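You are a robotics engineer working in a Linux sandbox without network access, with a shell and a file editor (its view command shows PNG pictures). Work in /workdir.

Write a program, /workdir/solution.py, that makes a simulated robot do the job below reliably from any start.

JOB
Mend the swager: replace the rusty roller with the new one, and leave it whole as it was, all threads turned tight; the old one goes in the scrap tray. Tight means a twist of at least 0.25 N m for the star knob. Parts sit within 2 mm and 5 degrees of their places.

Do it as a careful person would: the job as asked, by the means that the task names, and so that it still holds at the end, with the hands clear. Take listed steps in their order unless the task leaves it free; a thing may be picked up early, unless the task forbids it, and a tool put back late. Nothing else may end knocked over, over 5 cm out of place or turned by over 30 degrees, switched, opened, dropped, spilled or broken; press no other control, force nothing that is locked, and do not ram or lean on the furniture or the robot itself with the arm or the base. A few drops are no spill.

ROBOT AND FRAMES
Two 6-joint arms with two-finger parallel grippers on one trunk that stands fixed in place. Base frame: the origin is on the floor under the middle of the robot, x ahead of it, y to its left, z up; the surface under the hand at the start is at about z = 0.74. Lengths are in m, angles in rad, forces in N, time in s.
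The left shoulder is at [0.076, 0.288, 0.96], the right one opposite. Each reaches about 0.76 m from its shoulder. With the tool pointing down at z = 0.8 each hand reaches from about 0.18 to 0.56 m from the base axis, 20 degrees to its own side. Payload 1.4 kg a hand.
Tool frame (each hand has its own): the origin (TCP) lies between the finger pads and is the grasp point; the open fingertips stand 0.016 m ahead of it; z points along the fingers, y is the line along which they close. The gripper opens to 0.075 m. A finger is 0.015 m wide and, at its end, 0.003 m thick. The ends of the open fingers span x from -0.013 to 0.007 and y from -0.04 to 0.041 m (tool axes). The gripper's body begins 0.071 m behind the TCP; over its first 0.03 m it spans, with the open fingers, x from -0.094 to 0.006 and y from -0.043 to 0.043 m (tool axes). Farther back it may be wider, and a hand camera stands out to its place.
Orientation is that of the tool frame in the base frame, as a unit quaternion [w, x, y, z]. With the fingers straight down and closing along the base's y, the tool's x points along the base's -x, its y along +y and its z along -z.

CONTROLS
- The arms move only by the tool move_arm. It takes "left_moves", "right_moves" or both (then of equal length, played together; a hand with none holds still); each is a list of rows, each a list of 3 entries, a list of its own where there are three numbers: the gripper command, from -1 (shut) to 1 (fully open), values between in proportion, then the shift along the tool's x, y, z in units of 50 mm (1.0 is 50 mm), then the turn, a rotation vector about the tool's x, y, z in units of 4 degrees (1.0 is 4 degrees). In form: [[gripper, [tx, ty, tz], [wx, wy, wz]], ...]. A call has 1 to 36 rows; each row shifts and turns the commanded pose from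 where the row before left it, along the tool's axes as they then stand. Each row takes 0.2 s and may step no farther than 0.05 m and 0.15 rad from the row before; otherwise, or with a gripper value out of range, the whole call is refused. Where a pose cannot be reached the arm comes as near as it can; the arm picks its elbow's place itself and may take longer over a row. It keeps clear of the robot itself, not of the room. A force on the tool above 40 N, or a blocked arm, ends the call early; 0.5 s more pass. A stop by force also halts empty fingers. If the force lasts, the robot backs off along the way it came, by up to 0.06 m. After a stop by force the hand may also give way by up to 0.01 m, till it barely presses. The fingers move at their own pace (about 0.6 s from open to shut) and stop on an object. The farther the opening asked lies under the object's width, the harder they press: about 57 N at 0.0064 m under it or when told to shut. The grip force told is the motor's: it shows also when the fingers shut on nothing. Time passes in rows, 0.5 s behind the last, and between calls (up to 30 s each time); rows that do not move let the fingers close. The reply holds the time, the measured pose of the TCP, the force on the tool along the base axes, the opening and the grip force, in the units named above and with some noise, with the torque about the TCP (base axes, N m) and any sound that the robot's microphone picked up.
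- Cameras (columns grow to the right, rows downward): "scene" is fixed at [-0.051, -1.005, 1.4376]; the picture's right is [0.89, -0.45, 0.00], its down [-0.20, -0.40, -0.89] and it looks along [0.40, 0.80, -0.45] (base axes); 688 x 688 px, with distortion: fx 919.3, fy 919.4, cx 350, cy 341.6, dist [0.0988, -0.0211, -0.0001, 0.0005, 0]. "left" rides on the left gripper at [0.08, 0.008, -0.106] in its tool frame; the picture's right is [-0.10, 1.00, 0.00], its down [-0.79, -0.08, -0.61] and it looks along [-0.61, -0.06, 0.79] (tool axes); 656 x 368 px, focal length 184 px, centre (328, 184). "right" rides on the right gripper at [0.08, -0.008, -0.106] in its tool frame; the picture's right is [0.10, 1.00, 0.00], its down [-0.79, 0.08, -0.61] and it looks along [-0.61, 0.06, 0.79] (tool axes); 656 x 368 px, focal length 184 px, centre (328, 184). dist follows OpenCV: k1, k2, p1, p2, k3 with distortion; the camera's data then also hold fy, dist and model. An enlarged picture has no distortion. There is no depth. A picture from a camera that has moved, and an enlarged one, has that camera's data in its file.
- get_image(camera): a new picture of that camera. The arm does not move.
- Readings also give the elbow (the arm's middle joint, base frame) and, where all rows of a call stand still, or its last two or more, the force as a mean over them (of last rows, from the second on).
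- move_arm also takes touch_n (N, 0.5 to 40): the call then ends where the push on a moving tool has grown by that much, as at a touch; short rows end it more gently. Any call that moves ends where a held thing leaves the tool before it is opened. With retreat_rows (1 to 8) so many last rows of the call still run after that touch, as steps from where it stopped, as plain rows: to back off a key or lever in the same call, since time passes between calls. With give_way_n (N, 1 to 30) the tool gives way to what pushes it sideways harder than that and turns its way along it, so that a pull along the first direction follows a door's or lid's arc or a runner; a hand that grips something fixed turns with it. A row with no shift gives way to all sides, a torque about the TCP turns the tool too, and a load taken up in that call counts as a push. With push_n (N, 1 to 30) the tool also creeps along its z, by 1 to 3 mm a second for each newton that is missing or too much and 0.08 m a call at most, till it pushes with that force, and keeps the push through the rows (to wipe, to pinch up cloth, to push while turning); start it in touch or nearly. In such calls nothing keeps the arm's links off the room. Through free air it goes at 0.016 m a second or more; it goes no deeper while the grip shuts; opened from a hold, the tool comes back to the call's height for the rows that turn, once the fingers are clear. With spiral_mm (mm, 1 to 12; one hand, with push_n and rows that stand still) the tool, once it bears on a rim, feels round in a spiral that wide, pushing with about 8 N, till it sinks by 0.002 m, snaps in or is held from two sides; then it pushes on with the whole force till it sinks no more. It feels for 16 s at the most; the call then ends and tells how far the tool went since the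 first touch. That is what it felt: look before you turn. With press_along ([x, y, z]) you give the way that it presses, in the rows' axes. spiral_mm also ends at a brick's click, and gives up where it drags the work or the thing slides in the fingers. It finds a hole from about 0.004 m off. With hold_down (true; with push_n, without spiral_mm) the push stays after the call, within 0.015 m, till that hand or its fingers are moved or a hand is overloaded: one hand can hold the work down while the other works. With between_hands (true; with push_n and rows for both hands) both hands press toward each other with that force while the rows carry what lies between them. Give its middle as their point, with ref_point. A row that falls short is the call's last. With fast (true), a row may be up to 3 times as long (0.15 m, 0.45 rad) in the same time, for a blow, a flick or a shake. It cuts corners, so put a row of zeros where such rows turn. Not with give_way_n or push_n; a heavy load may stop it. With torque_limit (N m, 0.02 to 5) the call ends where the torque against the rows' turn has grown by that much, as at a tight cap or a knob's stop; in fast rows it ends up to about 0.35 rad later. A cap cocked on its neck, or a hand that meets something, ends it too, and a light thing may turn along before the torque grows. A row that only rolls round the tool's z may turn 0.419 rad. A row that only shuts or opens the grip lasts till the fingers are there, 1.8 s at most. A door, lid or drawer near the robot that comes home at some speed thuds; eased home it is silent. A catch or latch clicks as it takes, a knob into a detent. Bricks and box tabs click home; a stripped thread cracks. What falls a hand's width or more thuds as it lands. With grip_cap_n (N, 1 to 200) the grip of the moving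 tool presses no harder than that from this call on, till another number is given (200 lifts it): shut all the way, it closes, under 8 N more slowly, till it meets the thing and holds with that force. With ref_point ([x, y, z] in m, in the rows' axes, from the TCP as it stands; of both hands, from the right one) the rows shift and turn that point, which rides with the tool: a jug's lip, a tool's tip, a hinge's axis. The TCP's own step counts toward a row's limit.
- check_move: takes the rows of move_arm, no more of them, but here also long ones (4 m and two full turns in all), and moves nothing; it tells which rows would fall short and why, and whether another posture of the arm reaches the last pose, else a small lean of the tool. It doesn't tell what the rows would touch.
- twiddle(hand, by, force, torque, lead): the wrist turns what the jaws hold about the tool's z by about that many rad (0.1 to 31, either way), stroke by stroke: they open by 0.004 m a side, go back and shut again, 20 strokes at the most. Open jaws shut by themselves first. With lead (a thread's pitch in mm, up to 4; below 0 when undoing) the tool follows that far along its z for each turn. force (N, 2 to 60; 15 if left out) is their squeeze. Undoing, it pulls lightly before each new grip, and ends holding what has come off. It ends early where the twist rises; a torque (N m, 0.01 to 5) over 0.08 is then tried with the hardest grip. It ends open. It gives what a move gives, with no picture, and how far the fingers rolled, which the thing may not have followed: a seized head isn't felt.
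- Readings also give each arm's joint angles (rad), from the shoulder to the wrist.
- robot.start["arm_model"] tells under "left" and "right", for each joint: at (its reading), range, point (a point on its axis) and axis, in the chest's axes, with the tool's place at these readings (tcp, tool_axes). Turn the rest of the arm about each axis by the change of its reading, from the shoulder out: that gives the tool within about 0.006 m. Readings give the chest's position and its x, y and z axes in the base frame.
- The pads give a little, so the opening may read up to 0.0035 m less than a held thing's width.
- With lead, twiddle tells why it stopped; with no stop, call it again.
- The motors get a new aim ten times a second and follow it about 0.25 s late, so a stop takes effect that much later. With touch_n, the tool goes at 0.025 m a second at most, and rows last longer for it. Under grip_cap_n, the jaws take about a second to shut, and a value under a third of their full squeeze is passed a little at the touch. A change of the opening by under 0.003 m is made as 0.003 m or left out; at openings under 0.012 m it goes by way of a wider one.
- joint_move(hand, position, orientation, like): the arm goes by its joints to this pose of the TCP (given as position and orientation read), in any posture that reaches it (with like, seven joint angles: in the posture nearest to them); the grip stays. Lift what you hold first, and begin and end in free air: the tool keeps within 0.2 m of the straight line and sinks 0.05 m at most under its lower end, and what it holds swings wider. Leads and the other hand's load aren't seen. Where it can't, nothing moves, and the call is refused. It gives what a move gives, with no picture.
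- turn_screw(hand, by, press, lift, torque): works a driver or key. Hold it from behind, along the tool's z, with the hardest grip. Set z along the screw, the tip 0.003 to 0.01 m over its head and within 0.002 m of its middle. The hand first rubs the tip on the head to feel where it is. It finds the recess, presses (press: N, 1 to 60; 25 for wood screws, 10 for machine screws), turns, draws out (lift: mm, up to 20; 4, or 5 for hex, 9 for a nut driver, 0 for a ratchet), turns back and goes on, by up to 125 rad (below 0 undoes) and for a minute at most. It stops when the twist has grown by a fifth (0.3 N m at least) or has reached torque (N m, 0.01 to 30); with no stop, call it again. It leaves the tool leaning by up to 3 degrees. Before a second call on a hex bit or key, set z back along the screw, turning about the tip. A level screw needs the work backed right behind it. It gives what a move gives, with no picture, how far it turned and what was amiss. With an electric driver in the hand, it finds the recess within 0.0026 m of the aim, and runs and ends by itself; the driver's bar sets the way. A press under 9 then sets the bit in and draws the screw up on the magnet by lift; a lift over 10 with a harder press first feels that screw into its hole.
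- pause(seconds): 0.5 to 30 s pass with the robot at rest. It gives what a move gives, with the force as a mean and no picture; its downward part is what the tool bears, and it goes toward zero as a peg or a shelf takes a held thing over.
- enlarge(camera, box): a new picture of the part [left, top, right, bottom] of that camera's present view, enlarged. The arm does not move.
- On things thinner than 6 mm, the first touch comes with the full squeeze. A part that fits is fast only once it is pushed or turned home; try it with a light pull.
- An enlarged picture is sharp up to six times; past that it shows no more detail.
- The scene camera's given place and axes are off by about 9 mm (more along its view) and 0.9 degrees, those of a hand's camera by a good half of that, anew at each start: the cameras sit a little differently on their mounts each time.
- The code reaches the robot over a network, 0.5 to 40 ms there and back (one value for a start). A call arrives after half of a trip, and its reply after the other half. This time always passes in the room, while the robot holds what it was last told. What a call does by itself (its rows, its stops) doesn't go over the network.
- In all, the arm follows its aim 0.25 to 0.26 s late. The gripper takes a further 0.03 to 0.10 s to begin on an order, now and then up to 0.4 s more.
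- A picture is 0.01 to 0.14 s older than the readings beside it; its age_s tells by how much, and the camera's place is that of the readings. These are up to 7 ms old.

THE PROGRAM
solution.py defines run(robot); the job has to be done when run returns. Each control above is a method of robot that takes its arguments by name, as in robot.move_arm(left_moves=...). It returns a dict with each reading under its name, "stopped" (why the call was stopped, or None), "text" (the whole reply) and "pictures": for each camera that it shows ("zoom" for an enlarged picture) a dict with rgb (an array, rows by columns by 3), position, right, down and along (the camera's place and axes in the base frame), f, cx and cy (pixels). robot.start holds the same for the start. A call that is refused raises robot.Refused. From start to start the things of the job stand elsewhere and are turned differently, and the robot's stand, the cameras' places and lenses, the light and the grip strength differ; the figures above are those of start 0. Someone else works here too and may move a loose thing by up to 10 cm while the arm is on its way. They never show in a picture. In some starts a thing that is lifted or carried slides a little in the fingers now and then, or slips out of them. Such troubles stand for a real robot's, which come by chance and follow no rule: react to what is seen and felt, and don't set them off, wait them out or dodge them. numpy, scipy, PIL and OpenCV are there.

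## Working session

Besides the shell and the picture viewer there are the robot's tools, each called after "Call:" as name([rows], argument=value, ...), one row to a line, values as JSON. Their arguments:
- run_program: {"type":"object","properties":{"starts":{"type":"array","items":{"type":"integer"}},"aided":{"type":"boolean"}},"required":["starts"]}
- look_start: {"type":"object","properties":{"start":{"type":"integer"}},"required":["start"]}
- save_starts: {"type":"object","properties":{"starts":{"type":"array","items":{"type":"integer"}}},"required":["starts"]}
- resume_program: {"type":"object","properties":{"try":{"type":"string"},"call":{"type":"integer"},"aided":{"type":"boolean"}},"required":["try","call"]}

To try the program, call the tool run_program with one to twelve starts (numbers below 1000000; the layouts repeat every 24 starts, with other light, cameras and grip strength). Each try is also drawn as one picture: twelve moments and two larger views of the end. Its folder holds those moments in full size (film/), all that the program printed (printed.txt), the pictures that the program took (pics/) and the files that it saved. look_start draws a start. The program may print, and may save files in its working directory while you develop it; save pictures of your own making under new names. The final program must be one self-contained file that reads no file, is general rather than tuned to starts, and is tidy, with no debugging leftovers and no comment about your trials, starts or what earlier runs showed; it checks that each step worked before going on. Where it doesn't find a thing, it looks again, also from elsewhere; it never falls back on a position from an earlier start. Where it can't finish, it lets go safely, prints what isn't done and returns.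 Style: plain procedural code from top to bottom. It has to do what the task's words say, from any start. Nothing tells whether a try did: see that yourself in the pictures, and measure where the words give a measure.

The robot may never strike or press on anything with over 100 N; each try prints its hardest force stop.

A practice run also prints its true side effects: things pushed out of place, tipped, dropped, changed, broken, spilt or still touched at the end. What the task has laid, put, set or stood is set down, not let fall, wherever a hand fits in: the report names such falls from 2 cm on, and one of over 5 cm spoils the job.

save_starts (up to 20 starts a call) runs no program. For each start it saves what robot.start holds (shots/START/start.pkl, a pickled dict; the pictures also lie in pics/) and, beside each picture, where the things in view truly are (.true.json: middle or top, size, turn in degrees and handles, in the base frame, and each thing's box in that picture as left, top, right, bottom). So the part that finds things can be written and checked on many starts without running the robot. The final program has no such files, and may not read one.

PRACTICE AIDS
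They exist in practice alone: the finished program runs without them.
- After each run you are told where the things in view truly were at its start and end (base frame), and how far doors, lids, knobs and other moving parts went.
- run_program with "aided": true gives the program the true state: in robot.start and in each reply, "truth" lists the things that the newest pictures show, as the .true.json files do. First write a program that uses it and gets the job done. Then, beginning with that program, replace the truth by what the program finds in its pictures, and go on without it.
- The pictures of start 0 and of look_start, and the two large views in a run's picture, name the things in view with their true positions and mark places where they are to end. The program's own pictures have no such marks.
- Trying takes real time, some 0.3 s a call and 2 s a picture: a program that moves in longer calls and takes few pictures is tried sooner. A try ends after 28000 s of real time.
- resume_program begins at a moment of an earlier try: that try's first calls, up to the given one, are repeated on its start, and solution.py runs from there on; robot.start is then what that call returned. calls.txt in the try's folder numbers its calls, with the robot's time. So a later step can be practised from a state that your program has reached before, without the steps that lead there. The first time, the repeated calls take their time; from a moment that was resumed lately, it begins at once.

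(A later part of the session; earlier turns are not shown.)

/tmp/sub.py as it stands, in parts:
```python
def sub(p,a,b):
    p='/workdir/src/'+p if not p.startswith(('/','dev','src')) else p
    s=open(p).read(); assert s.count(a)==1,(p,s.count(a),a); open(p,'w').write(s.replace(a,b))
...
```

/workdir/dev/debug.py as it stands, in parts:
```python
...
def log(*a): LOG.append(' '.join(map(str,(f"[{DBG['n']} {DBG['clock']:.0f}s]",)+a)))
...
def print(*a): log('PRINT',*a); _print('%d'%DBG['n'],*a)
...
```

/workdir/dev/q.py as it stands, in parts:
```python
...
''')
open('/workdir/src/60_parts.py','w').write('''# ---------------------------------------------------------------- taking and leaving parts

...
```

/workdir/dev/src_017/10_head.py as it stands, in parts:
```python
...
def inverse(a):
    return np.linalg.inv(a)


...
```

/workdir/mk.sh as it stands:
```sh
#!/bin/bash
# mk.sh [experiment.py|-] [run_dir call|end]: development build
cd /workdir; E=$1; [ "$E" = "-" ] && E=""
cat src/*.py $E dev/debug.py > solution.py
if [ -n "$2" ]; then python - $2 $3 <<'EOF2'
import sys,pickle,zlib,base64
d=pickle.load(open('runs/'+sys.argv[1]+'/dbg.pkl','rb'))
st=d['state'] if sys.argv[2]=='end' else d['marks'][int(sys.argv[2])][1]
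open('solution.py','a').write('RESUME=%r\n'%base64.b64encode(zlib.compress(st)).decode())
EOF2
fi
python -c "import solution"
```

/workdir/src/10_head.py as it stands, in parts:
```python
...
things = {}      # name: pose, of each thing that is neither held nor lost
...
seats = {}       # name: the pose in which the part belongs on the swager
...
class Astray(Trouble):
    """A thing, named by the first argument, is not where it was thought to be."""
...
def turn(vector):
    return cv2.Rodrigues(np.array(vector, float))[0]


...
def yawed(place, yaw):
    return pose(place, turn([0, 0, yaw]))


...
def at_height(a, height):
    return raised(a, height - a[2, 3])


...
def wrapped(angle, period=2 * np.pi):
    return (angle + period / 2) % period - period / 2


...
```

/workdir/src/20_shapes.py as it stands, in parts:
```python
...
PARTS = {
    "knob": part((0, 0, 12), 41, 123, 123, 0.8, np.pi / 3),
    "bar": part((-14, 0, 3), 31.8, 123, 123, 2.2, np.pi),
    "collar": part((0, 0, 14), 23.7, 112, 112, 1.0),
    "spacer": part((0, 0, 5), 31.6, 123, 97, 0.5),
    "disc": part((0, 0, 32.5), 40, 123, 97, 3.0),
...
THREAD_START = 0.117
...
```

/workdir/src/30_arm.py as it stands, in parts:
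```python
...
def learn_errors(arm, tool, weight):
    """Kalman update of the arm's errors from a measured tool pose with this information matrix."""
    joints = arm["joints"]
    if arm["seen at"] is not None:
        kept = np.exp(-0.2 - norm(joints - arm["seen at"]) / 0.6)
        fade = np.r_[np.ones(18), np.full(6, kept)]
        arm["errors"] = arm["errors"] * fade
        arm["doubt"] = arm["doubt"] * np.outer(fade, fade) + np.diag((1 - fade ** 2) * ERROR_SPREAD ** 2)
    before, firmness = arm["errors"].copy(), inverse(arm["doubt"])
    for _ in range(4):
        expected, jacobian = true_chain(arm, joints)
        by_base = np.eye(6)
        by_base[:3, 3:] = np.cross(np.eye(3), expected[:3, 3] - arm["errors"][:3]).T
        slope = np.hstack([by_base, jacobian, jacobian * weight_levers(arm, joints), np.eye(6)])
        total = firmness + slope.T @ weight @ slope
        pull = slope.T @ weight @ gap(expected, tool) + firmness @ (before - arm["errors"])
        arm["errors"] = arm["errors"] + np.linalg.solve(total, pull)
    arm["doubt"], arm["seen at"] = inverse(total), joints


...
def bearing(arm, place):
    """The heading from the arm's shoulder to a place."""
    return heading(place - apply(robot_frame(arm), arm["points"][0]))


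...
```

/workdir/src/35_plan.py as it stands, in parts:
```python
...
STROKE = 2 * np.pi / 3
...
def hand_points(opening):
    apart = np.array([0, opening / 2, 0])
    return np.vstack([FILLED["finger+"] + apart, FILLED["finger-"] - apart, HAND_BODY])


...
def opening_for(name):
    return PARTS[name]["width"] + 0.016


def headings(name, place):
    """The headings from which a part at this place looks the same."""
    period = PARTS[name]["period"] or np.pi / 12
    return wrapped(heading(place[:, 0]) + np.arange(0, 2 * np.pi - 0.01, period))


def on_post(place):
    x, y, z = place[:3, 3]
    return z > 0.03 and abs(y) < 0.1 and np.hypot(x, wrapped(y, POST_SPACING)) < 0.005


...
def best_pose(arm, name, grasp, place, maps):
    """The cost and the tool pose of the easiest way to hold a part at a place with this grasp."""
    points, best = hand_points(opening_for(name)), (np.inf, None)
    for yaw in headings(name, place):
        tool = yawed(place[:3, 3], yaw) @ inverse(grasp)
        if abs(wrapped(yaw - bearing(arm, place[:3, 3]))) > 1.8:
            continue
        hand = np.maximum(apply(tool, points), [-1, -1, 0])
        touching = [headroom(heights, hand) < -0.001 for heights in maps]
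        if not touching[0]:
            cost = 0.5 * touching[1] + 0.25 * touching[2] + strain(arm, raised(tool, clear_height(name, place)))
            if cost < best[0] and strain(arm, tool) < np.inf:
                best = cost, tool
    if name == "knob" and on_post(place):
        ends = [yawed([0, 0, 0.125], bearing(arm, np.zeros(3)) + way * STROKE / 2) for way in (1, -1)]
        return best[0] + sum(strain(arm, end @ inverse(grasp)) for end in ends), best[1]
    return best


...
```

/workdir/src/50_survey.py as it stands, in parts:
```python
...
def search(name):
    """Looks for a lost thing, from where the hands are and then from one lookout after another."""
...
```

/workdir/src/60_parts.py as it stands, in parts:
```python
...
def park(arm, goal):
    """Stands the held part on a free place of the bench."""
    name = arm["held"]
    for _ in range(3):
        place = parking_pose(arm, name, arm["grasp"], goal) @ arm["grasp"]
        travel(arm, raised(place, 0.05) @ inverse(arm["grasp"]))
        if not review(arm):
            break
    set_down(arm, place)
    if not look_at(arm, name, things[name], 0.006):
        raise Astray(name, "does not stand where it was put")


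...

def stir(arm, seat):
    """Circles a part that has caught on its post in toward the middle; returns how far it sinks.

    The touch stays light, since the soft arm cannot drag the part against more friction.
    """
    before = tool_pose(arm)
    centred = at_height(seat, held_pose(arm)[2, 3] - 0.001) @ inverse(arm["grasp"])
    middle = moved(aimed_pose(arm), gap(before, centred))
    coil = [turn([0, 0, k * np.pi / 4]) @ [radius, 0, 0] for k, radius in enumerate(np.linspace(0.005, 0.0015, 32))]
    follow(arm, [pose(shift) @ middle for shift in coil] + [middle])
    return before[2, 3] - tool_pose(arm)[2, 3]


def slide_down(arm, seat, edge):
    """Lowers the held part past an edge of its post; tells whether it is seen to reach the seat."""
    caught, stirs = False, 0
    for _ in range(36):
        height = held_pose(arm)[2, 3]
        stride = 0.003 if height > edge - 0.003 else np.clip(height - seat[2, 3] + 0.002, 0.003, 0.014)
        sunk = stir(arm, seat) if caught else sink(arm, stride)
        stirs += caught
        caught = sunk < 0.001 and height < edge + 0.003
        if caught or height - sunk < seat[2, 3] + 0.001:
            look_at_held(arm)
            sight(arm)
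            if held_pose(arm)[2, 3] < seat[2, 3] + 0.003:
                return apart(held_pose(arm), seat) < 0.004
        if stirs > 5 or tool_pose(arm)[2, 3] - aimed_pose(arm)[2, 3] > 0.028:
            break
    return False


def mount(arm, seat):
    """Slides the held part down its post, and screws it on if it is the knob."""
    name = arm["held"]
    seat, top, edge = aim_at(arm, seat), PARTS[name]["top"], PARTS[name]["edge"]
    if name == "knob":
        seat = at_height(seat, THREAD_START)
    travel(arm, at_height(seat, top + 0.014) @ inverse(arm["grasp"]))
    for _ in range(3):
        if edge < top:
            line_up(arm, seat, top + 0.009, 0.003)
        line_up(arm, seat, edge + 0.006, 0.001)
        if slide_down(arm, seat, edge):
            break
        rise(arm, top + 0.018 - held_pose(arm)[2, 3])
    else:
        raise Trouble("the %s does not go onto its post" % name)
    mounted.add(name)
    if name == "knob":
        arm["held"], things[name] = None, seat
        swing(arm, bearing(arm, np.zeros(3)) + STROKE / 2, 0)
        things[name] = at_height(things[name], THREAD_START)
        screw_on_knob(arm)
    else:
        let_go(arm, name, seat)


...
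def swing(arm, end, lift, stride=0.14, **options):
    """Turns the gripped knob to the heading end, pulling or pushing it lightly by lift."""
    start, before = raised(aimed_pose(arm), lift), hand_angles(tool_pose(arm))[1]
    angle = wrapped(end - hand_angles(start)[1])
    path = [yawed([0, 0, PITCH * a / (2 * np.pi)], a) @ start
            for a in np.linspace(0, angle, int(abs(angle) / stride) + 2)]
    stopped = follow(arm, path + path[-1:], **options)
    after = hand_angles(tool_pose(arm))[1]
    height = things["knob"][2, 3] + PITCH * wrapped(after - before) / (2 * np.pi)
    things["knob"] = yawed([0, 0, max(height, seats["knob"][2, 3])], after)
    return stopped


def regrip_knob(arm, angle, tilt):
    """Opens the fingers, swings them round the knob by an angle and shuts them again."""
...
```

```bash
cd /workdir && for r in 1 2 5; do echo start $r; grep -h "stirred\|slid \|UNSETTLED\|look_at False\|REVIEW\|lined" runs/021_start$r/log.txt | sed 's/  */ /g; s/\[ /[/g; s/ \]/]/g; s/tilt \[[^]]*\]//' | cut -c1-130; done
```

```text
start 1
[159 290s] look_at False 0.00 bar [-34.9 429.1 5.]  yaw 55 true [-53, 392, 5, 55, 0] err [18.1 37.1 -0.]
[198 339s] look_at False 0.28 new roller [-94.5 317.5 12.]  yaw 17 true [-17, 214, 12, -156, 0] err [-77.5 103.5 0.]
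[228 377s] look_at False 0.34 disc [-96.5 211.6 21.5]  yaw 76 true [-135, 219, 21, -128, 0] err [38.5 -7.4 0.5]
[243 390s] lined new roller [0.3 78.1 128.7]  yaw -30 true [1, 78, 128, -177, 0] err [-0.7 0.1 0.7]
[254 401s] slid True lag [-0. 0.2 5.1] new roller [0.2 78.5 52.3]  yaw -30 true [0, 78, 52, -177, 0] err [0.2 0.5 0.3]
[271 419s] lined disc [-1.6 -1. 152.4]  yaw -30 true [-2, -2, 152, -151, 1] err [0.4 1. 0.4]
[276 422s] lined disc [-0.1 0.1 123.8]  yaw -30 true [0, 0, 123, -150, 0] err [-0.1 0.1 0.8]
[286 431s] slid True lag [0.3 0.2 2.1] disc [0.2 0.2 61.7]  yaw -30 true [0, 0, 62, -150, 0] err [0.2 0.2 -0.3]
[303 451s] lined spacer [0.6 0.9 140.3]  yaw -30 true [1, 1, 140, -90, 1] err [-0.4 -0.1 0.3]
[307 453s] lined spacer [-0.1 0.8 110.]  yaw -30 true [0, 1, 110, -90, 1] err [-0.1 -0.2 0.]
[314 458s] slid True lag [0.3 -0.8 1.9] spacer [0.3 -0.2 89.8]  yaw -30 true [0, 0, 90, -90, 0] err [0.3 -0.2 -0.2]
[341 484s] lined collar [-0.8 78.4 133.6]  yaw -30 true [-2, 79, 135, -91, 1] err [1.2 -0.6 -1.4]
[352 494s] slid True lag [1.7 -0.8 7.1] collar [-0.3 78.3 80.5]  yaw -30 true [0, 78, 81, -91, 1] err [-0.3 0.3 -0.5]
[373 518s] lined bar [0. 0. 132.9]  yaw -90 true [1, 0, 133, -90, 0] err [-1. 0. -0.1]
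[381 525s] slid True lag [-0.5 -0.6 8.6] bar [-0.3 -0.4 102.7]  yaw -90 true [1, 0, 103, -90, 0] err [-1.3 -0.4 -0.3]
[399 550s] lined knob [0.3 0.2 143.3]  yaw -60 true [1, -1, 142, -90, 1] err [-0.7 1.2 1.3]
[405 561s] stirred -0.1 lag [0.5 -1.7 4.6] [0.5 -0.9 123.8]
[408 569s] stirred 0.3 lag [1.1 -2.5 5.3] [0.6 -1. 123.5]
[411 576s] stirred 0.1 lag [1.6 -3.5 6.2] [0.6 -1.1 123.6]
[414 584s] stirred -0.0 lag [1.9 -4.7 7.2] [0.4 -1.3 123.7]
[417 592s] stirred 0.0 lag [2.5 -5.5 8.1] [0.8 -0.9 123.6]
[420 600s] stirred 0.2 lag [2.9 -6.6 9.] [0.5 -1.2 123.6]
[422 600s] slid False lag [2.9 -6.6 9.] knob [0.4 -1.2 137.8]  yaw -60 true [1, -2, 137, -90, 1] err [-0.6 0.8 0.8]
[434 609s] lined knob [0.3 -0.1 143.]  yaw -60 true [1, -1, 142, -90, 1] err [-0.7 0.9 1.]
[441 614s] slid True lag [-0.7 1.2 3.6] knob [-0.8 1. 131.7]  yaw -60 true [0, 0, 131, -90, 0] err [-0.8 1. 0.7]
start 2
[181 304s] look_at False 0.07 new roller [-0.6 247.4 12.]  yaw 175 true [116, 175, 12, 59, 0] err [-116.6 72.4 0.]
[200 328s] look_at False 0.00 spacer [-91.9 307. 7.]  yaw 70 true [26, 295, 7, -48, 0] err [-117.9 12. 0.]
[247 381s] lined new roller [-0.3 77.2 128.6]  yaw -15 true [0, 77, 128, 43, 0] err [-0.3 0.2 0.6]
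[259 392s] slid True lag [0.4 0.2 5.9] new roller [0.1 78.2 52.3]  yaw -15 true [0, 78, 52, 43, 1] err [0.1 0.2 0.3]
[277 411s] lined disc [-0.8 0.1 153.9]  yaw -30 true [-1, 0, 154, -90, 1] err [0.2 0.1 -0.1]
[289 419s] lined disc [-0.2 -0.6 123.6]  yaw -30 true [0, -1, 123, -90, 0] err [-0.2 0.4 0.6]
[295 429s] stirred 0.3 lag [1.3 -0.2 4.5] [1.1 -0.4 96.6]
[298 437s] stirred -0.1 lag [1.8 -0.6 5.6] [0.6 -0.3 96.9]
[301 444s] stirred 2.5 lag [1.9 -0.1 4.1] [0. 0.4 94.6]
[308 450s] slid True lag [1.4 -0.6 8.8] disc [0.1 0.2 61.8]  yaw -30 true [0, 0, 62, -90, 1] err [0.1 0.2 -0.2]
[328 471s] lined spacer [-0.9 -0.8 138.9]  yaw -30 true [-1, -1, 139, -91, 1] err [0.1 0.2 -0.1]
[335 475s] lined spacer [-0. -0.1 107.7]  yaw -30 true [0, 0, 108, -91, 1] err [-0. -0.1 -0.3]
[342 486s] stirred 7.1 lag [0.1 -0.2 0.5] [0. -0.5 88.3]
[346 488s] slid True lag [0.4 -0.5 6.1] spacer [0.3 -0. 90.]  yaw -30 true [0, 0, 90, -91, 0] err [0.3 -0. 0.]
[364 506s] lined collar [-0. 77.6 133.7]  yaw -15 true [-1, 78, 135, -92, 0] err [1. -0.4 -1.3]
[373 514s] slid True lag [1. -0.4 1.4] collar [0.9 77.5 81.1]  yaw -15 true [0, 78, 82, -92, 1] err [0.9 -0.5 -0.9]
[412 550s] lined bar [0.1 -0.3 133.5]  yaw -90 true [1, 0, 133, -90, 0] err [-0.9 -0.3 0.5]
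[418 561s] stirred 0.8 lag [1.6 -0.7 5.7] [0.7 -0.2 124.5]
[421 568s] stirred 0.3 lag [2. -1. 6.3] [0.3 -0.2 124.3]
[424 576s] stirred 1.9 lag [2.5 -0.8 5.4] [0.6 0.1 122.4]
[429 579s] slid True lag [1.1 -1.2 9.4] bar [-0.5 0.3 102.8]  yaw -90 true [0, 0, 103, -90, 0] err [-0.5 0.3 -0.2]
[452 606s] lined knob [0.1 0. 142.5]  yaw 0 true [1, 0, 141, 150, 0] err [-0.9 0. 1.5]
[458 610s] slid True lag [-1.2 0.2 1.2] knob [-0.9 0.2 131.9]  yaw -0 true [0, 0, 131, 150, 0] err [-0.9 0.2 0.9]
start 5
[18 14s] look_at False 0.15 new roller [251.7 -164.4 12.]  yaw 81 true [72, 168, 12, -11, 0] err [179.7 -332.4 -0.]
[22 16s] look_at False 0.16 new roller [248.9 -163.8 12.]  yaw 73 true [72, 168, 12, -11, 0] err [176.9 -331.8 0.]
[254 406s] lined new roller [0.3 77.4 130.4]  yaw -30 true [0, 77, 130, -25, 0] err [0.3 0.4 0.4]
[265 417s] slid True lag [-0.6 -0.2 3.] new roller [0.1 78.1 52.]  yaw -30 true [0, 78, 52, -25, 0] err [0.1 0.1 -0.]
[280 434s] lined disc [0.1 -0.9 163.8]  yaw -30 true [0, -1, 163, -90, 1] err [0.1 0.1 0.8]
[292 444s] lined disc [-0.9 -0.1 124.5]  yaw -30 true [-1, 0, 124, -90, 0] err [0.1 -0.1 0.5]
[300 456s] stirred 4.2 lag [1. 0.2 3.5] [-0. -0.3 91.1]
[306 461s] slid True lag [1.4 0.8 8.6] disc [0.4 0.2 61.7]  yaw -30 true [0, 0, 62, -90, 0] err [0.4 0.2 -0.3]
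[323 483s] lined spacer [0.2 0.2 137.3]  yaw -30 true [0, 0, 137, -92, 0] err [0.2 0.2 0.3]
[335 491s] lined spacer [0.4 0.2 111.6]  yaw -30 true [0, 0, 111, -92, 1] err [0.4 0.2 0.6]
[344 504s] stirred 9.6 lag [0.8 -1.5 1.] [0. -0.4 86.8]
[348 506s] slid True lag [0.7 -1.5 6.6] spacer [0.3 -0.2 90.1]  yaw -30 true [0, 0, 90, -92, 0] err [0.3 -0.2 0.1]
[368 528s] lined collar [-0.3 77.8 133.9]  yaw -30 true [-2, 78, 135, -60, 1] err [1.7 -0.2 -1.1]
[379 538s] slid True lag [1.1 -1.4 6.8] collar [-0.7 78.6 80.5]  yaw -30 true [0, 78, 81, -65, 1] err [-0.7 0.6 -0.5]
[407 566s] lined bar [-0.8 -0.6 133.8]  yaw -90 true [0, -1, 134, -90, 0] err [-0.8 0.4 -0.2]
[416 574s] slid True lag [0.2 -0.6 6.8] bar [-0. -0.4 102.7]  yaw -90 true [0, -1, 103, -90, 0] err [-0. 0.6 -0.3]
[441 605s] lined knob [-0.5 -0.7 143.6]  yaw -60 true [0, -2, 143, -90, 2] err [-0.5 1.3 0.6]
[448 617s] stirred 1.5 lag [2.4 -1.9 6.4] [1.3 -1.9 123.5]
[452 626s] stirred 0.1 lag [5.1 -3.8 10.] [3.1 -2.1 123.2]
[455 634s] stirred 5.8 lag [4. -3.1 5.1] [-1.2 0.8 117.5]
[457 634s] slid True lag [4. -3.1 5.1] knob [-0.9 1.2 131.4]  yaw -60 true [0, 0, 131, -90, 0] err [-0.9 1.2 0.4]
```

```bash
cd /workdir/dev && cat sub.py && python - <<'EOF'
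from sub import *
sub('35_plan','''    points, best = hand_points(opening_for(name)), (np.inf, None)
    for yaw in headings(name, place):
        tool = yawed(place[:3, 3], yaw) @ inverse(grasp)
        if abs(wrapped(yaw - bearing(arm, place[:3, 3]))) > 1.8:
''','''    points, best = hand_points(opening_for(name)), (np.inf, None)
    threaded = name == "knob" and on_post(place)
    for yaw in headings(name, place):
        tool = yawed(place[:3, 3], yaw) @ inverse(grasp)
        if abs(wrapped(yaw - bearing(arm, place[:3, 3]))) > (0.6 if threaded else 1.8):
''')
sub('35_plan','''    if name == "knob" and on_post(place):
        ends''','''    if threaded:
        ends''')
sub('60_parts','''        swing(arm, bearing(arm, np.zeros(3)) + STROKE / 2, 0)
        things[name] = at_height(things[name], THREAD_START)
''','')
sub('60_parts','''    things["knob"] = yawed([0, 0, max(height, seats["knob"][2, 3])], after)
    return stopped
''','''    things["knob"] = yawed([0, 0, max(height, seats["knob"][2, 3])], after)
    if abs(arm["width"] - PARTS["knob"]["width"]) > 0.003:
        raise Astray("knob", "has twisted out of the fingers")
    return stopped
''')
sub('60_parts','def stir(arm, seat):','def stir(arm, seat, width):')
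sub('60_parts','''    coil = [turn([0, 0, k * np.pi / 4]) @ [radius, 0, 0] for k, radius in enumerate(np.linspace(0.005, 0.0015, 32))]
''','''    coil = [turn([0, 0, k * np.pi / 4]) @ [radius, 0, 0] for k, radius in enumerate(np.linspace(width, 0.002, 32))]
''')
sub('60_parts','stir(arm, seat) if caught','stir(arm, seat, 0.005 + 0.0012 * stirs) if caught')
sub('60_parts','if stirs > 5 or tool_pose','if caught and stirs > 3 or tool_pose')
sub('60_parts','''    for _ in range(3):
        if edge < top:''','''    for _ in range(4):
        if edge < top:''')
EOF
cd .. && ./mk.sh -
```

```text
def sub(p,a,b):
    p='/workdir/src/'+p if not p.startswith(('/','dev','src')) else p
    s=open(p).read(); assert s.count(a)==1,(p,s.count(a),a); open(p,'w').write(s.replace(a,b))
def cut(p,a,b,new):
    p='/workdir/src/'+p if not p.startswith(('/','dev','src')) else p
    s=open(p).read(); i=s.index(a); j=len(s) if b is None else s.index(b,i+1); open(p,'w').write(s[:i]+new+s[j:])Traceback (most recent call last):
  File "<stdin>", line 2, in <module>
  File "/workdir/dev/sub.py", line 3, in sub
    s=open(p).read(); assert s.count(a)==1,(p,s.count(a),a); open(p,'w').write(s.replace(a,b))
      ~~~~^^^
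FileNotFoundError: [Errno 2] No such file or directory: '/workdir/src/35_plan'
```

```bash
cd /workdir/dev && cat > sub.py <<'EOF'
def path(p):
    p = '/workdir/' + p if p.startswith('dev/') else '/workdir/src/' + p
    return p if p.endswith('.py') else p + '.py'
def sub(p,a,b):
    p=path(p); s=open(p).read(); assert s.count(a)==1,(p,s.count(a),a); open(p,'w').write(s.replace(a,b))
def cut(p,a,b,new):
    p=path(p); s=open(p).read(); i=s.index(a); j=len(s) if b is None else s.index(b,i+1); open(p,'w').write(s[:i]+new+s[j:])
EOF
python - <<'EOF'
from sub import *
sub('35_plan','''    points, best = hand_points(opening_for(name)), (np.inf, None)
    for yaw in headings(name, place):
        tool = yawed(place[:3, 3], yaw) @ inverse(grasp)
        if abs(wrapped(yaw - bearing(arm, place[:3, 3]))) > 1.8:
''','''    points, best = hand_points(opening_for(name)), (np.inf, None)
    threaded = name == "knob" and on_post(place)
    for yaw in headings(name, place):
        tool = yawed(place[:3, 3], yaw) @ inverse(grasp)
        if abs(wrapped(yaw - bearing(arm, place[:3, 3]))) > (0.6 if threaded else 1.8):
''')
sub('35_plan','''    if name == "knob" and on_post(place):
        ends''','''    if threaded:
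        ends''')
sub('60_parts','''        swing(arm, bearing(arm, np.zeros(3)) + STROKE / 2, 0)
        things[name] = at_height(things[name], THREAD_START)
''','')
sub('60_parts','''    things["knob"] = yawed([0, 0, max(height, seats["knob"][2, 3])], after)
    return stopped
''','''    things["knob"] = yawed([0, 0, max(height, seats["knob"][2, 3])], after)
    if abs(arm["width"] - PARTS["knob"]["width"]) > 0.003:
        raise Astray("knob", "has twisted out of the fingers")
    return stopped
''')
sub('60_parts','def stir(arm, seat):','def stir(arm, seat, width):')
sub('60_parts','''    coil = [turn([0, 0, k * np.pi / 4]) @ [radius, 0, 0] for k, radius in enumerate(np.linspace(0.005, 0.0015, 32))]
''','''    coil = [turn([0, 0, k * np.pi / 4]) @ [radius, 0, 0] for k, radius in enumerate(np.linspace(width, 0.002, 32))]
''')
sub('60_parts','stir(arm, seat) if caught','stir(arm, seat, 0.005 + 0.0012 * stirs) if caught')
sub('60_parts','if stirs > 5 or tool_pose','if caught and stirs > 3 or tool_pose')
sub('60_parts','''    for _ in range(3):
        if edge < top:''','''    for _ in range(4):
        if edge < top:''')
EOF
cd .. && ./mk.sh -
```

```text
(no output)
```

Call:
run_program(starts=[0,3,4,6,7,8], aided=true)

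```text
start 0: the program ran to its end; ended at 852 s after 543 calls; force stops 0; side effects: none; picture: runs/022_start0/film.png
truly, at the start (base frame, m): new roller middle [0.529, 0.267, 0.752], turned 114.0 degrees; black roller middle [0.48, -0.078, 0.792], turned -90.0 degrees; beading disc middle [0.48, 0.0, 0.801], turned -90.0 degrees; ring spacer middle [0.48, 0.0, 0.83], turned -90.0 degrees; bronze collar middle [0.48, 0.078, 0.82], turned -90.0 degrees; bronze collar middle [0.48, -0.078, 0.82], turned -90.0 degrees; bridge bar middle [0.48, 0.0, 0.843], turned -90.0 degrees; star knob middle [0.48, 0.0, 0.862], turned -90.0 degrees; rusty roller middle [0.48, 0.078, 0.792], turned -90.0 degrees; scrap tray top [0.413, -0.27, 0.744], turned -108.0 degrees; scrap tray middle [0.413, -0.27, 0.752], turned -108.0 degrees
truly, at the end (base frame, m): new roller middle [0.48, 0.078, 0.792], turned 83.0 degrees; black roller middle [0.48, -0.078, 0.792], turned -90.0 degrees; beading disc middle [0.48, 0.0, 0.801], turned 150.0 degrees; ring spacer middle [0.48, 0.0, 0.83], turned -91.0 degrees; bronze collar middle [0.48, 0.078, 0.82], turned -62.0 degrees; bronze collar middle [0.48, -0.078, 0.82], turned -90.0 degrees; bridge bar middle [0.48, -0.001, 0.843], turned -90.0 degrees; star knob middle [0.48, 0.0, 0.862], turned -101.0 degrees; rusty roller middle [0.414, -0.273, 0.756], turned -122.0 degrees; scrap tray top [0.413, -0.27, 0.744], turned -108.0 degrees; scrap tray middle [0.413, -0.27, 0.752], turned -108.0 degrees
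543 The swager is mended.

start 3: the program ran to its end; ended at 885 s after 595 calls; force stops 0; side effects: none; picture: runs/022_start3/film.png
truly, at the start (base frame, m): new roller middle [0.553, 0.166, 0.752], turned 125.0 degrees; black roller middle [0.43, -0.078, 0.792], turned -90.0 degrees; beading disc middle [0.43, 0.0, 0.801], turned -90.0 degrees; ring spacer middle [0.43, 0.0, 0.83], turned -90.0 degrees; bronze collar middle [0.43, 0.078, 0.82], turned -90.0 degrees; bronze collar middle [0.43, -0.078, 0.82], turned -90.0 degrees; bridge bar middle [0.43, 0.0, 0.843], turned -90.0 degrees; star knob middle [0.43, 0.0, 0.862], turned -90.0 degrees; rusty roller middle [0.43, 0.078, 0.792], turned -90.0 degrees; scrap tray top [0.466, -0.301, 0.744], turned -68.0 degrees; scrap tray middle [0.466, -0.301, 0.752], turned -68.0 degrees; leaflet middle [0.732, -0.033, 0.873], turned -88.0 degrees
truly, at the end (base frame, m): new roller middle [0.43, 0.078, 0.792], turned 115.0 degrees; black roller middle [0.43, -0.078, 0.792], turned -90.0 degrees; beading disc middle [0.43, 0.0, 0.801], turned -157.0 degrees; ring spacer middle [0.43, 0.0, 0.83], turned -89.0 degrees; bronze collar middle [0.43, 0.078, 0.82], turned -91.0 degrees; bronze collar middle [0.43, -0.078, 0.82], turned -90.0 degrees; bridge bar middle [0.43, -0.001, 0.843], turned -90.0 degrees; star knob middle [0.43, 0.0, 0.862], turned -96.0 degrees; rusty roller middle [0.467, -0.302, 0.756], turned -174.0 degrees; scrap tray top [0.466, -0.301, 0.744], turned -68.0 degrees; scrap tray middle [0.466, -0.301, 0.752], turned -68.0 degrees
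595 The swager is mended.

start 4: the program ran to its end; ended at 848 s after 553 calls; force stops 0; side effects: none; picture: runs/022_start4/film.png
truly, at the start (base frame, m): new roller middle [0.355, 0.197, 0.752], turned 14.0 degrees; black roller middle [0.43, -0.128, 0.792], turned -90.0 degrees; beading disc middle [0.43, -0.05, 0.801], turned -90.0 degrees; ring spacer middle [0.43, -0.05, 0.83], turned -90.0 degrees; bronze collar middle [0.43, 0.028, 0.82], turned -90.0 degrees; bronze collar middle [0.43, -0.128, 0.82], turned -90.0 degrees; bridge bar middle [0.43, -0.05, 0.843], turned -90.0 degrees; star knob middle [0.43, -0.05, 0.862], turned -90.0 degrees; rusty roller middle [0.43, 0.028, 0.792], turned -90.0 degrees; scrap tray top [0.576, -0.317, 0.744], turned -89.0 degrees
truly, at the end (base frame, m): new roller middle [0.43, 0.028, 0.792], turned 0.0 degrees; black roller middle [0.43, -0.128, 0.792], turned -90.0 degrees; beading disc middle [0.43, -0.05, 0.801], turned -75.0 degrees; ring spacer middle [0.43, -0.05, 0.83], turned -105.0 degrees; bronze collar middle [0.43, 0.028, 0.82], turned -91.0 degrees; bronze collar middle [0.43, -0.128, 0.82], turned -90.0 degrees; bridge bar middle [0.43, -0.05, 0.843], turned -90.0 degrees; star knob middle [0.43, -0.05, 0.862], turned 144.0 degrees; rusty roller middle [0.577, -0.319, 0.756], turned -149.0 degrees; scrap tray top [0.576, -0.317, 0.744], turned -89.0 degrees; scrap tray middle [0.576, -0.317, 0.752], turned -89.0 degrees
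553 The swager is mended.

start 6: the program ran to its end; ended at 862 s after 555 calls; force stops 0; side effects: none; picture: runs/022_start6/film.png
truly, at the start (base frame, m): new roller middle [0.318, 0.051, 0.752], turned -21.0 degrees; black roller middle [0.48, -0.078, 0.792], turned -90.0 degrees; beading disc middle [0.48, 0.0, 0.801], turned -90.0 degrees; ring spacer middle [0.48, 0.0, 0.83], turned -90.0 degrees; bronze collar middle [0.48, 0.078, 0.82], turned -90.0 degrees; bronze collar middle [0.48, -0.078, 0.82], turned -90.0 degrees; bridge bar middle [0.48, 0.0, 0.843], turned -90.0 degrees; star knob middle [0.48, 0.0, 0.862], turned -90.0 degrees; rusty roller middle [0.48, 0.078, 0.792], turned -90.0 degrees; scrap tray top [0.475, -0.271, 0.744], turned -112.0 degrees; scrap tray middle [0.475, -0.271, 0.752], turned -112.0 degrees
truly, at the end (base frame, m): new roller middle [0.48, 0.078, 0.792], turned 10.0 degrees; black roller middle [0.48, -0.078, 0.792], turned -90.0 degrees; beading disc middle [0.48, 0.0, 0.801], turned -92.0 degrees; ring spacer middle [0.48, 0.0, 0.83], turned -90.0 degrees; bronze collar middle [0.48, 0.078, 0.82], turned -91.0 degrees; bronze collar middle [0.48, -0.078, 0.82], turned -90.0 degrees; bridge bar middle [0.48, 0.0, 0.843], turned -90.0 degrees; star knob middle [0.48, 0.0, 0.862], turned -97.0 degrees; rusty roller middle [0.486, -0.269, 0.756], turned -113.0 degrees; scrap tray top [0.475, -0.271, 0.744], turned -112.0 degrees; scrap tray middle [0.475, -0.271, 0.752], turned -112.0 degrees
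555 The swager is mended.

start 7: the program ran to its end; ended at 850 s after 556 calls; force stops 0; side effects: none; picture: runs/022_start7/film.png
truly, at the start (base frame, m): new roller middle [0.307, 0.227, 0.752], turned -42.0 degrees; black roller middle [0.48, 0.022, 0.792], turned -90.0 degrees; beading disc middle [0.48, 0.1, 0.801], turned -90.0 degrees; ring spacer middle [0.48, 0.1, 0.83], turned -90.0 degrees; bronze collar middle [0.48, 0.178, 0.82], turned -90.0 degrees; bronze collar middle [0.48, 0.022, 0.82], turned -90.0 degrees; bridge bar middle [0.48, 0.1, 0.843], turned -90.0 degrees; star knob middle [0.48, 0.1, 0.862], turned -90.0 degrees; rusty roller middle [0.48, 0.178, 0.792], turned -90.0 degrees; scrap tray top [0.417, -0.174, 0.744], turned -98.0 degrees; scrap tray middle [0.417, -0.174, 0.752], turned -98.0 degrees
truly, at the end (base frame, m): new roller middle [0.48, 0.178, 0.792], turned 8.0 degrees; black roller middle [0.48, 0.022, 0.792], turned -90.0 degrees; beading disc middle [0.48, 0.1, 0.801], turned -90.0 degrees; ring spacer middle [0.48, 0.1, 0.83], turned -90.0 degrees; bronze collar middle [0.48, 0.178, 0.82], turned -90.0 degrees; bronze collar middle [0.48, 0.022, 0.82], turned -90.0 degrees; bridge bar middle [0.48, 0.1, 0.843], turned -90.0 degrees; star knob middle [0.48, 0.1, 0.862], turned -95.0 degrees; rusty roller middle [0.416, -0.175, 0.756], turned -128.0 degrees; scrap tray top [0.417, -0.174, 0.744], turned -98.0 degrees; scrap tray middle [0.417, -0.174, 0.752], turned -98.0 degrees
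556 The swager is mended.

start 8: the program ran to its end; ended at 861 s after 566 calls; force stops 0; side effects: none; picture: runs/022_start8/film.png
truly, at the start (base frame, m): new roller middle [0.541, -0.062, 0.752], turned 46.0 degrees; black roller middle [0.43, -0.178, 0.792], turned -90.0 degrees; beading disc middle [0.43, -0.1, 0.801], turned -90.0 degrees; ring spacer middle [0.43, -0.1, 0.83], turned -90.0 degrees; bronze collar middle [0.43, -0.022, 0.82], turned -90.0 degrees; bronze collar middle [0.43, -0.178, 0.82], turned -90.0 degrees; bridge bar middle [0.43, -0.1, 0.843], turned -90.0 degrees; star knob middle [0.43, -0.1, 0.862], turned -90.0 degrees; rusty roller middle [0.43, -0.022, 0.792], turned -90.0 degrees; scrap tray top [0.419, -0.374, 0.744], turned -124.0 degrees; scrap tray middle [0.419, -0.374, 0.752], turned -124.0 degrees
truly, at the end (base frame, m): new roller middle [0.43, -0.022, 0.792], turned 79.0 degrees; black roller middle [0.43, -0.178, 0.792], turned -90.0 degrees; beading disc middle [0.43, -0.1, 0.801], turned -80.0 degrees; ring spacer middle [0.43, -0.1, 0.83], turned 0.0 degrees; bronze collar middle [0.43, -0.022, 0.82], turned -90.0 degrees; bronze collar middle [0.43, -0.178, 0.82], turned -90.0 degrees; bridge bar middle [0.43, -0.1, 0.843], turned -90.0 degrees; star knob middle [0.43, -0.1, 0.862], turned -97.0 degrees; rusty roller middle [0.424, -0.374, 0.756], turned -138.0 degrees; scrap tray top [0.419, -0.374, 0.744], turned -124.0 degrees; scrap tray middle [0.419, -0.374, 0.752], turned -124.0 degrees
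247 The new roller slipped out of the fingers.
566 The swager is mended.
```

```bash
cd /workdir && cat > sm.py <<'EOF'
import sys,re,glob
for run in sorted(sum((glob.glob('runs/'+a+'*') for a in sys.argv[1:]),[]),key=lambda r:(r.split('_')[0],int(r.split('start')[1]))):
    try: L=open(run+'/log.txt').read().split('\n')
    except Exception: print(run,'no log'); continue
    steps=[l.split('== ')[1] for l in L if '== ' in l and 'line up' not in l]
    stirs=[];n=0
    for l in L:
        if 'stirred' in l: n+=1
        if ' slid ' in l:
            m=re.search(r'slid (\w+) lag \[.*?\] ([a-z ]+) \[',l)
            if n or m[1]=='False': stirs.append('%s:%d%s'%(m[2].split()[0],n,'' if m[1]=='True' else 'F'))
            n=0
    sw=[l for l in L if 'swing z' in l]
    T=[]
    for l in L:
        if 'swing z' in l: T.append(float(l.split('T [')[1].strip(']').split()[2]))
        if 'pull_tight' in l: last=T[-5:]; ok=l.split('pull_tight ')[1][:15]
    sights=[float(re.search(r'(\d\.\d\d)/',l)[1]) for l in L if ' sight ' in l]
    helds=[float(l.split('held ')[1][:4]) for l in L if re.search(r'\] held \d',l)]
    looks=[float(l.split('look_at True ')[1][:4]) for l in L if 'look_at True' in l]
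    print(run[5:],len(steps),'steps',stirs,'uns',sum('UNSETTLED' in l for l in L),'rev',sum('REVIEW' in l for l in L),'min s/h/l %.2f %.2f %.2f'%(min(sights),min(helds or [1]),min(looks or [1])),'T',last if any('pull_tight' in l for l in L) else None,'Tmin',min(T or [0]),[l.split('PRINT ')[1][:50] for l in L if 'PRINT' in l and 'mended' not in l],[l[:60] for l in L if '!' in l and 'torque grew' not in l and 'left the tool' not in l])
EOF
python sm.py 021 022
```

```text
021_start1 18 steps ['knob:6F'] uns 0 rev 0 min s/h/l 0.66 0.64 0.74 T [0.36, 0.38, 0.45, 0.54, 0.56] Tmin -0.12 ['The knob is not between the fingers.'] []
021_start2 21 steps ['disc:3', 'spacer:1', 'bar:3'] uns 0 rev 0 min s/h/l 0.80 0.64 0.70 T [0.38, 0.43, 0.53, 0.55, 0.65] Tmin -1.89 ['The collar slipped out of the fingers.', 'The bar slipped out of the fingers.', 'The knob is not between the fingers.'] []
021_start5 18 steps ['disc:1', 'spacer:1', 'knob:3'] uns 0 rev 0 min s/h/l 0.84 0.40 0.57 T [0.23, 0.24, 0.4, 0.42, 0.79] Tmin -0.08 ['The knob is not between the fingers.'] []
022_start0 16 steps ['disc:1', 'knob:2'] uns 0 rev 0 min s/h/l 0.81 0.42 0.63 T [0.47, 0.47, 0.53, 0.54, 0.6] Tmin -0.07 [] []
022_start3 16 steps ['disc:2', 'knob:1'] uns 0 rev 2 min s/h/l 0.65 0.60 0.70 T [0.28, 0.35, 0.43, 0.44, 0.58] Tmin -0.08 [] []
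022_start4 16 steps ['new:1', 'disc:1', 'bar:1', 'knob:1'] uns 0 rev 0 min s/h/l 0.81 0.56 0.68 T [0.21, 0.3, 0.35, 0.47, 0.57] Tmin -0.06 [] []
022_start6 16 steps ['spacer:1', 'bar:1', 'knob:3'] uns 0 rev 0 min s/h/l 0.80 0.49 0.76 T [0.32, 0.3, 0.38, 0.49, 0.58] Tmin -0.12 [] []
022_start7 16 steps ['disc:1', 'spacer:1', 'knob:4F'] uns 0 rev 0 min s/h/l 0.74 0.54 0.72 T [0.28, 0.38, 0.43, 0.51, 0.56] Tmin -0.08 [] []
022_start8 18 steps ['new:2', 'disc:1'] uns 0 rev 0 min s/h/l 0.78 0.49 0.74 T [0.35, 0.4, 0.48, 0.53, 0.63] Tmin -0.09 ['The new roller slipped out of the fingers.'] []
```

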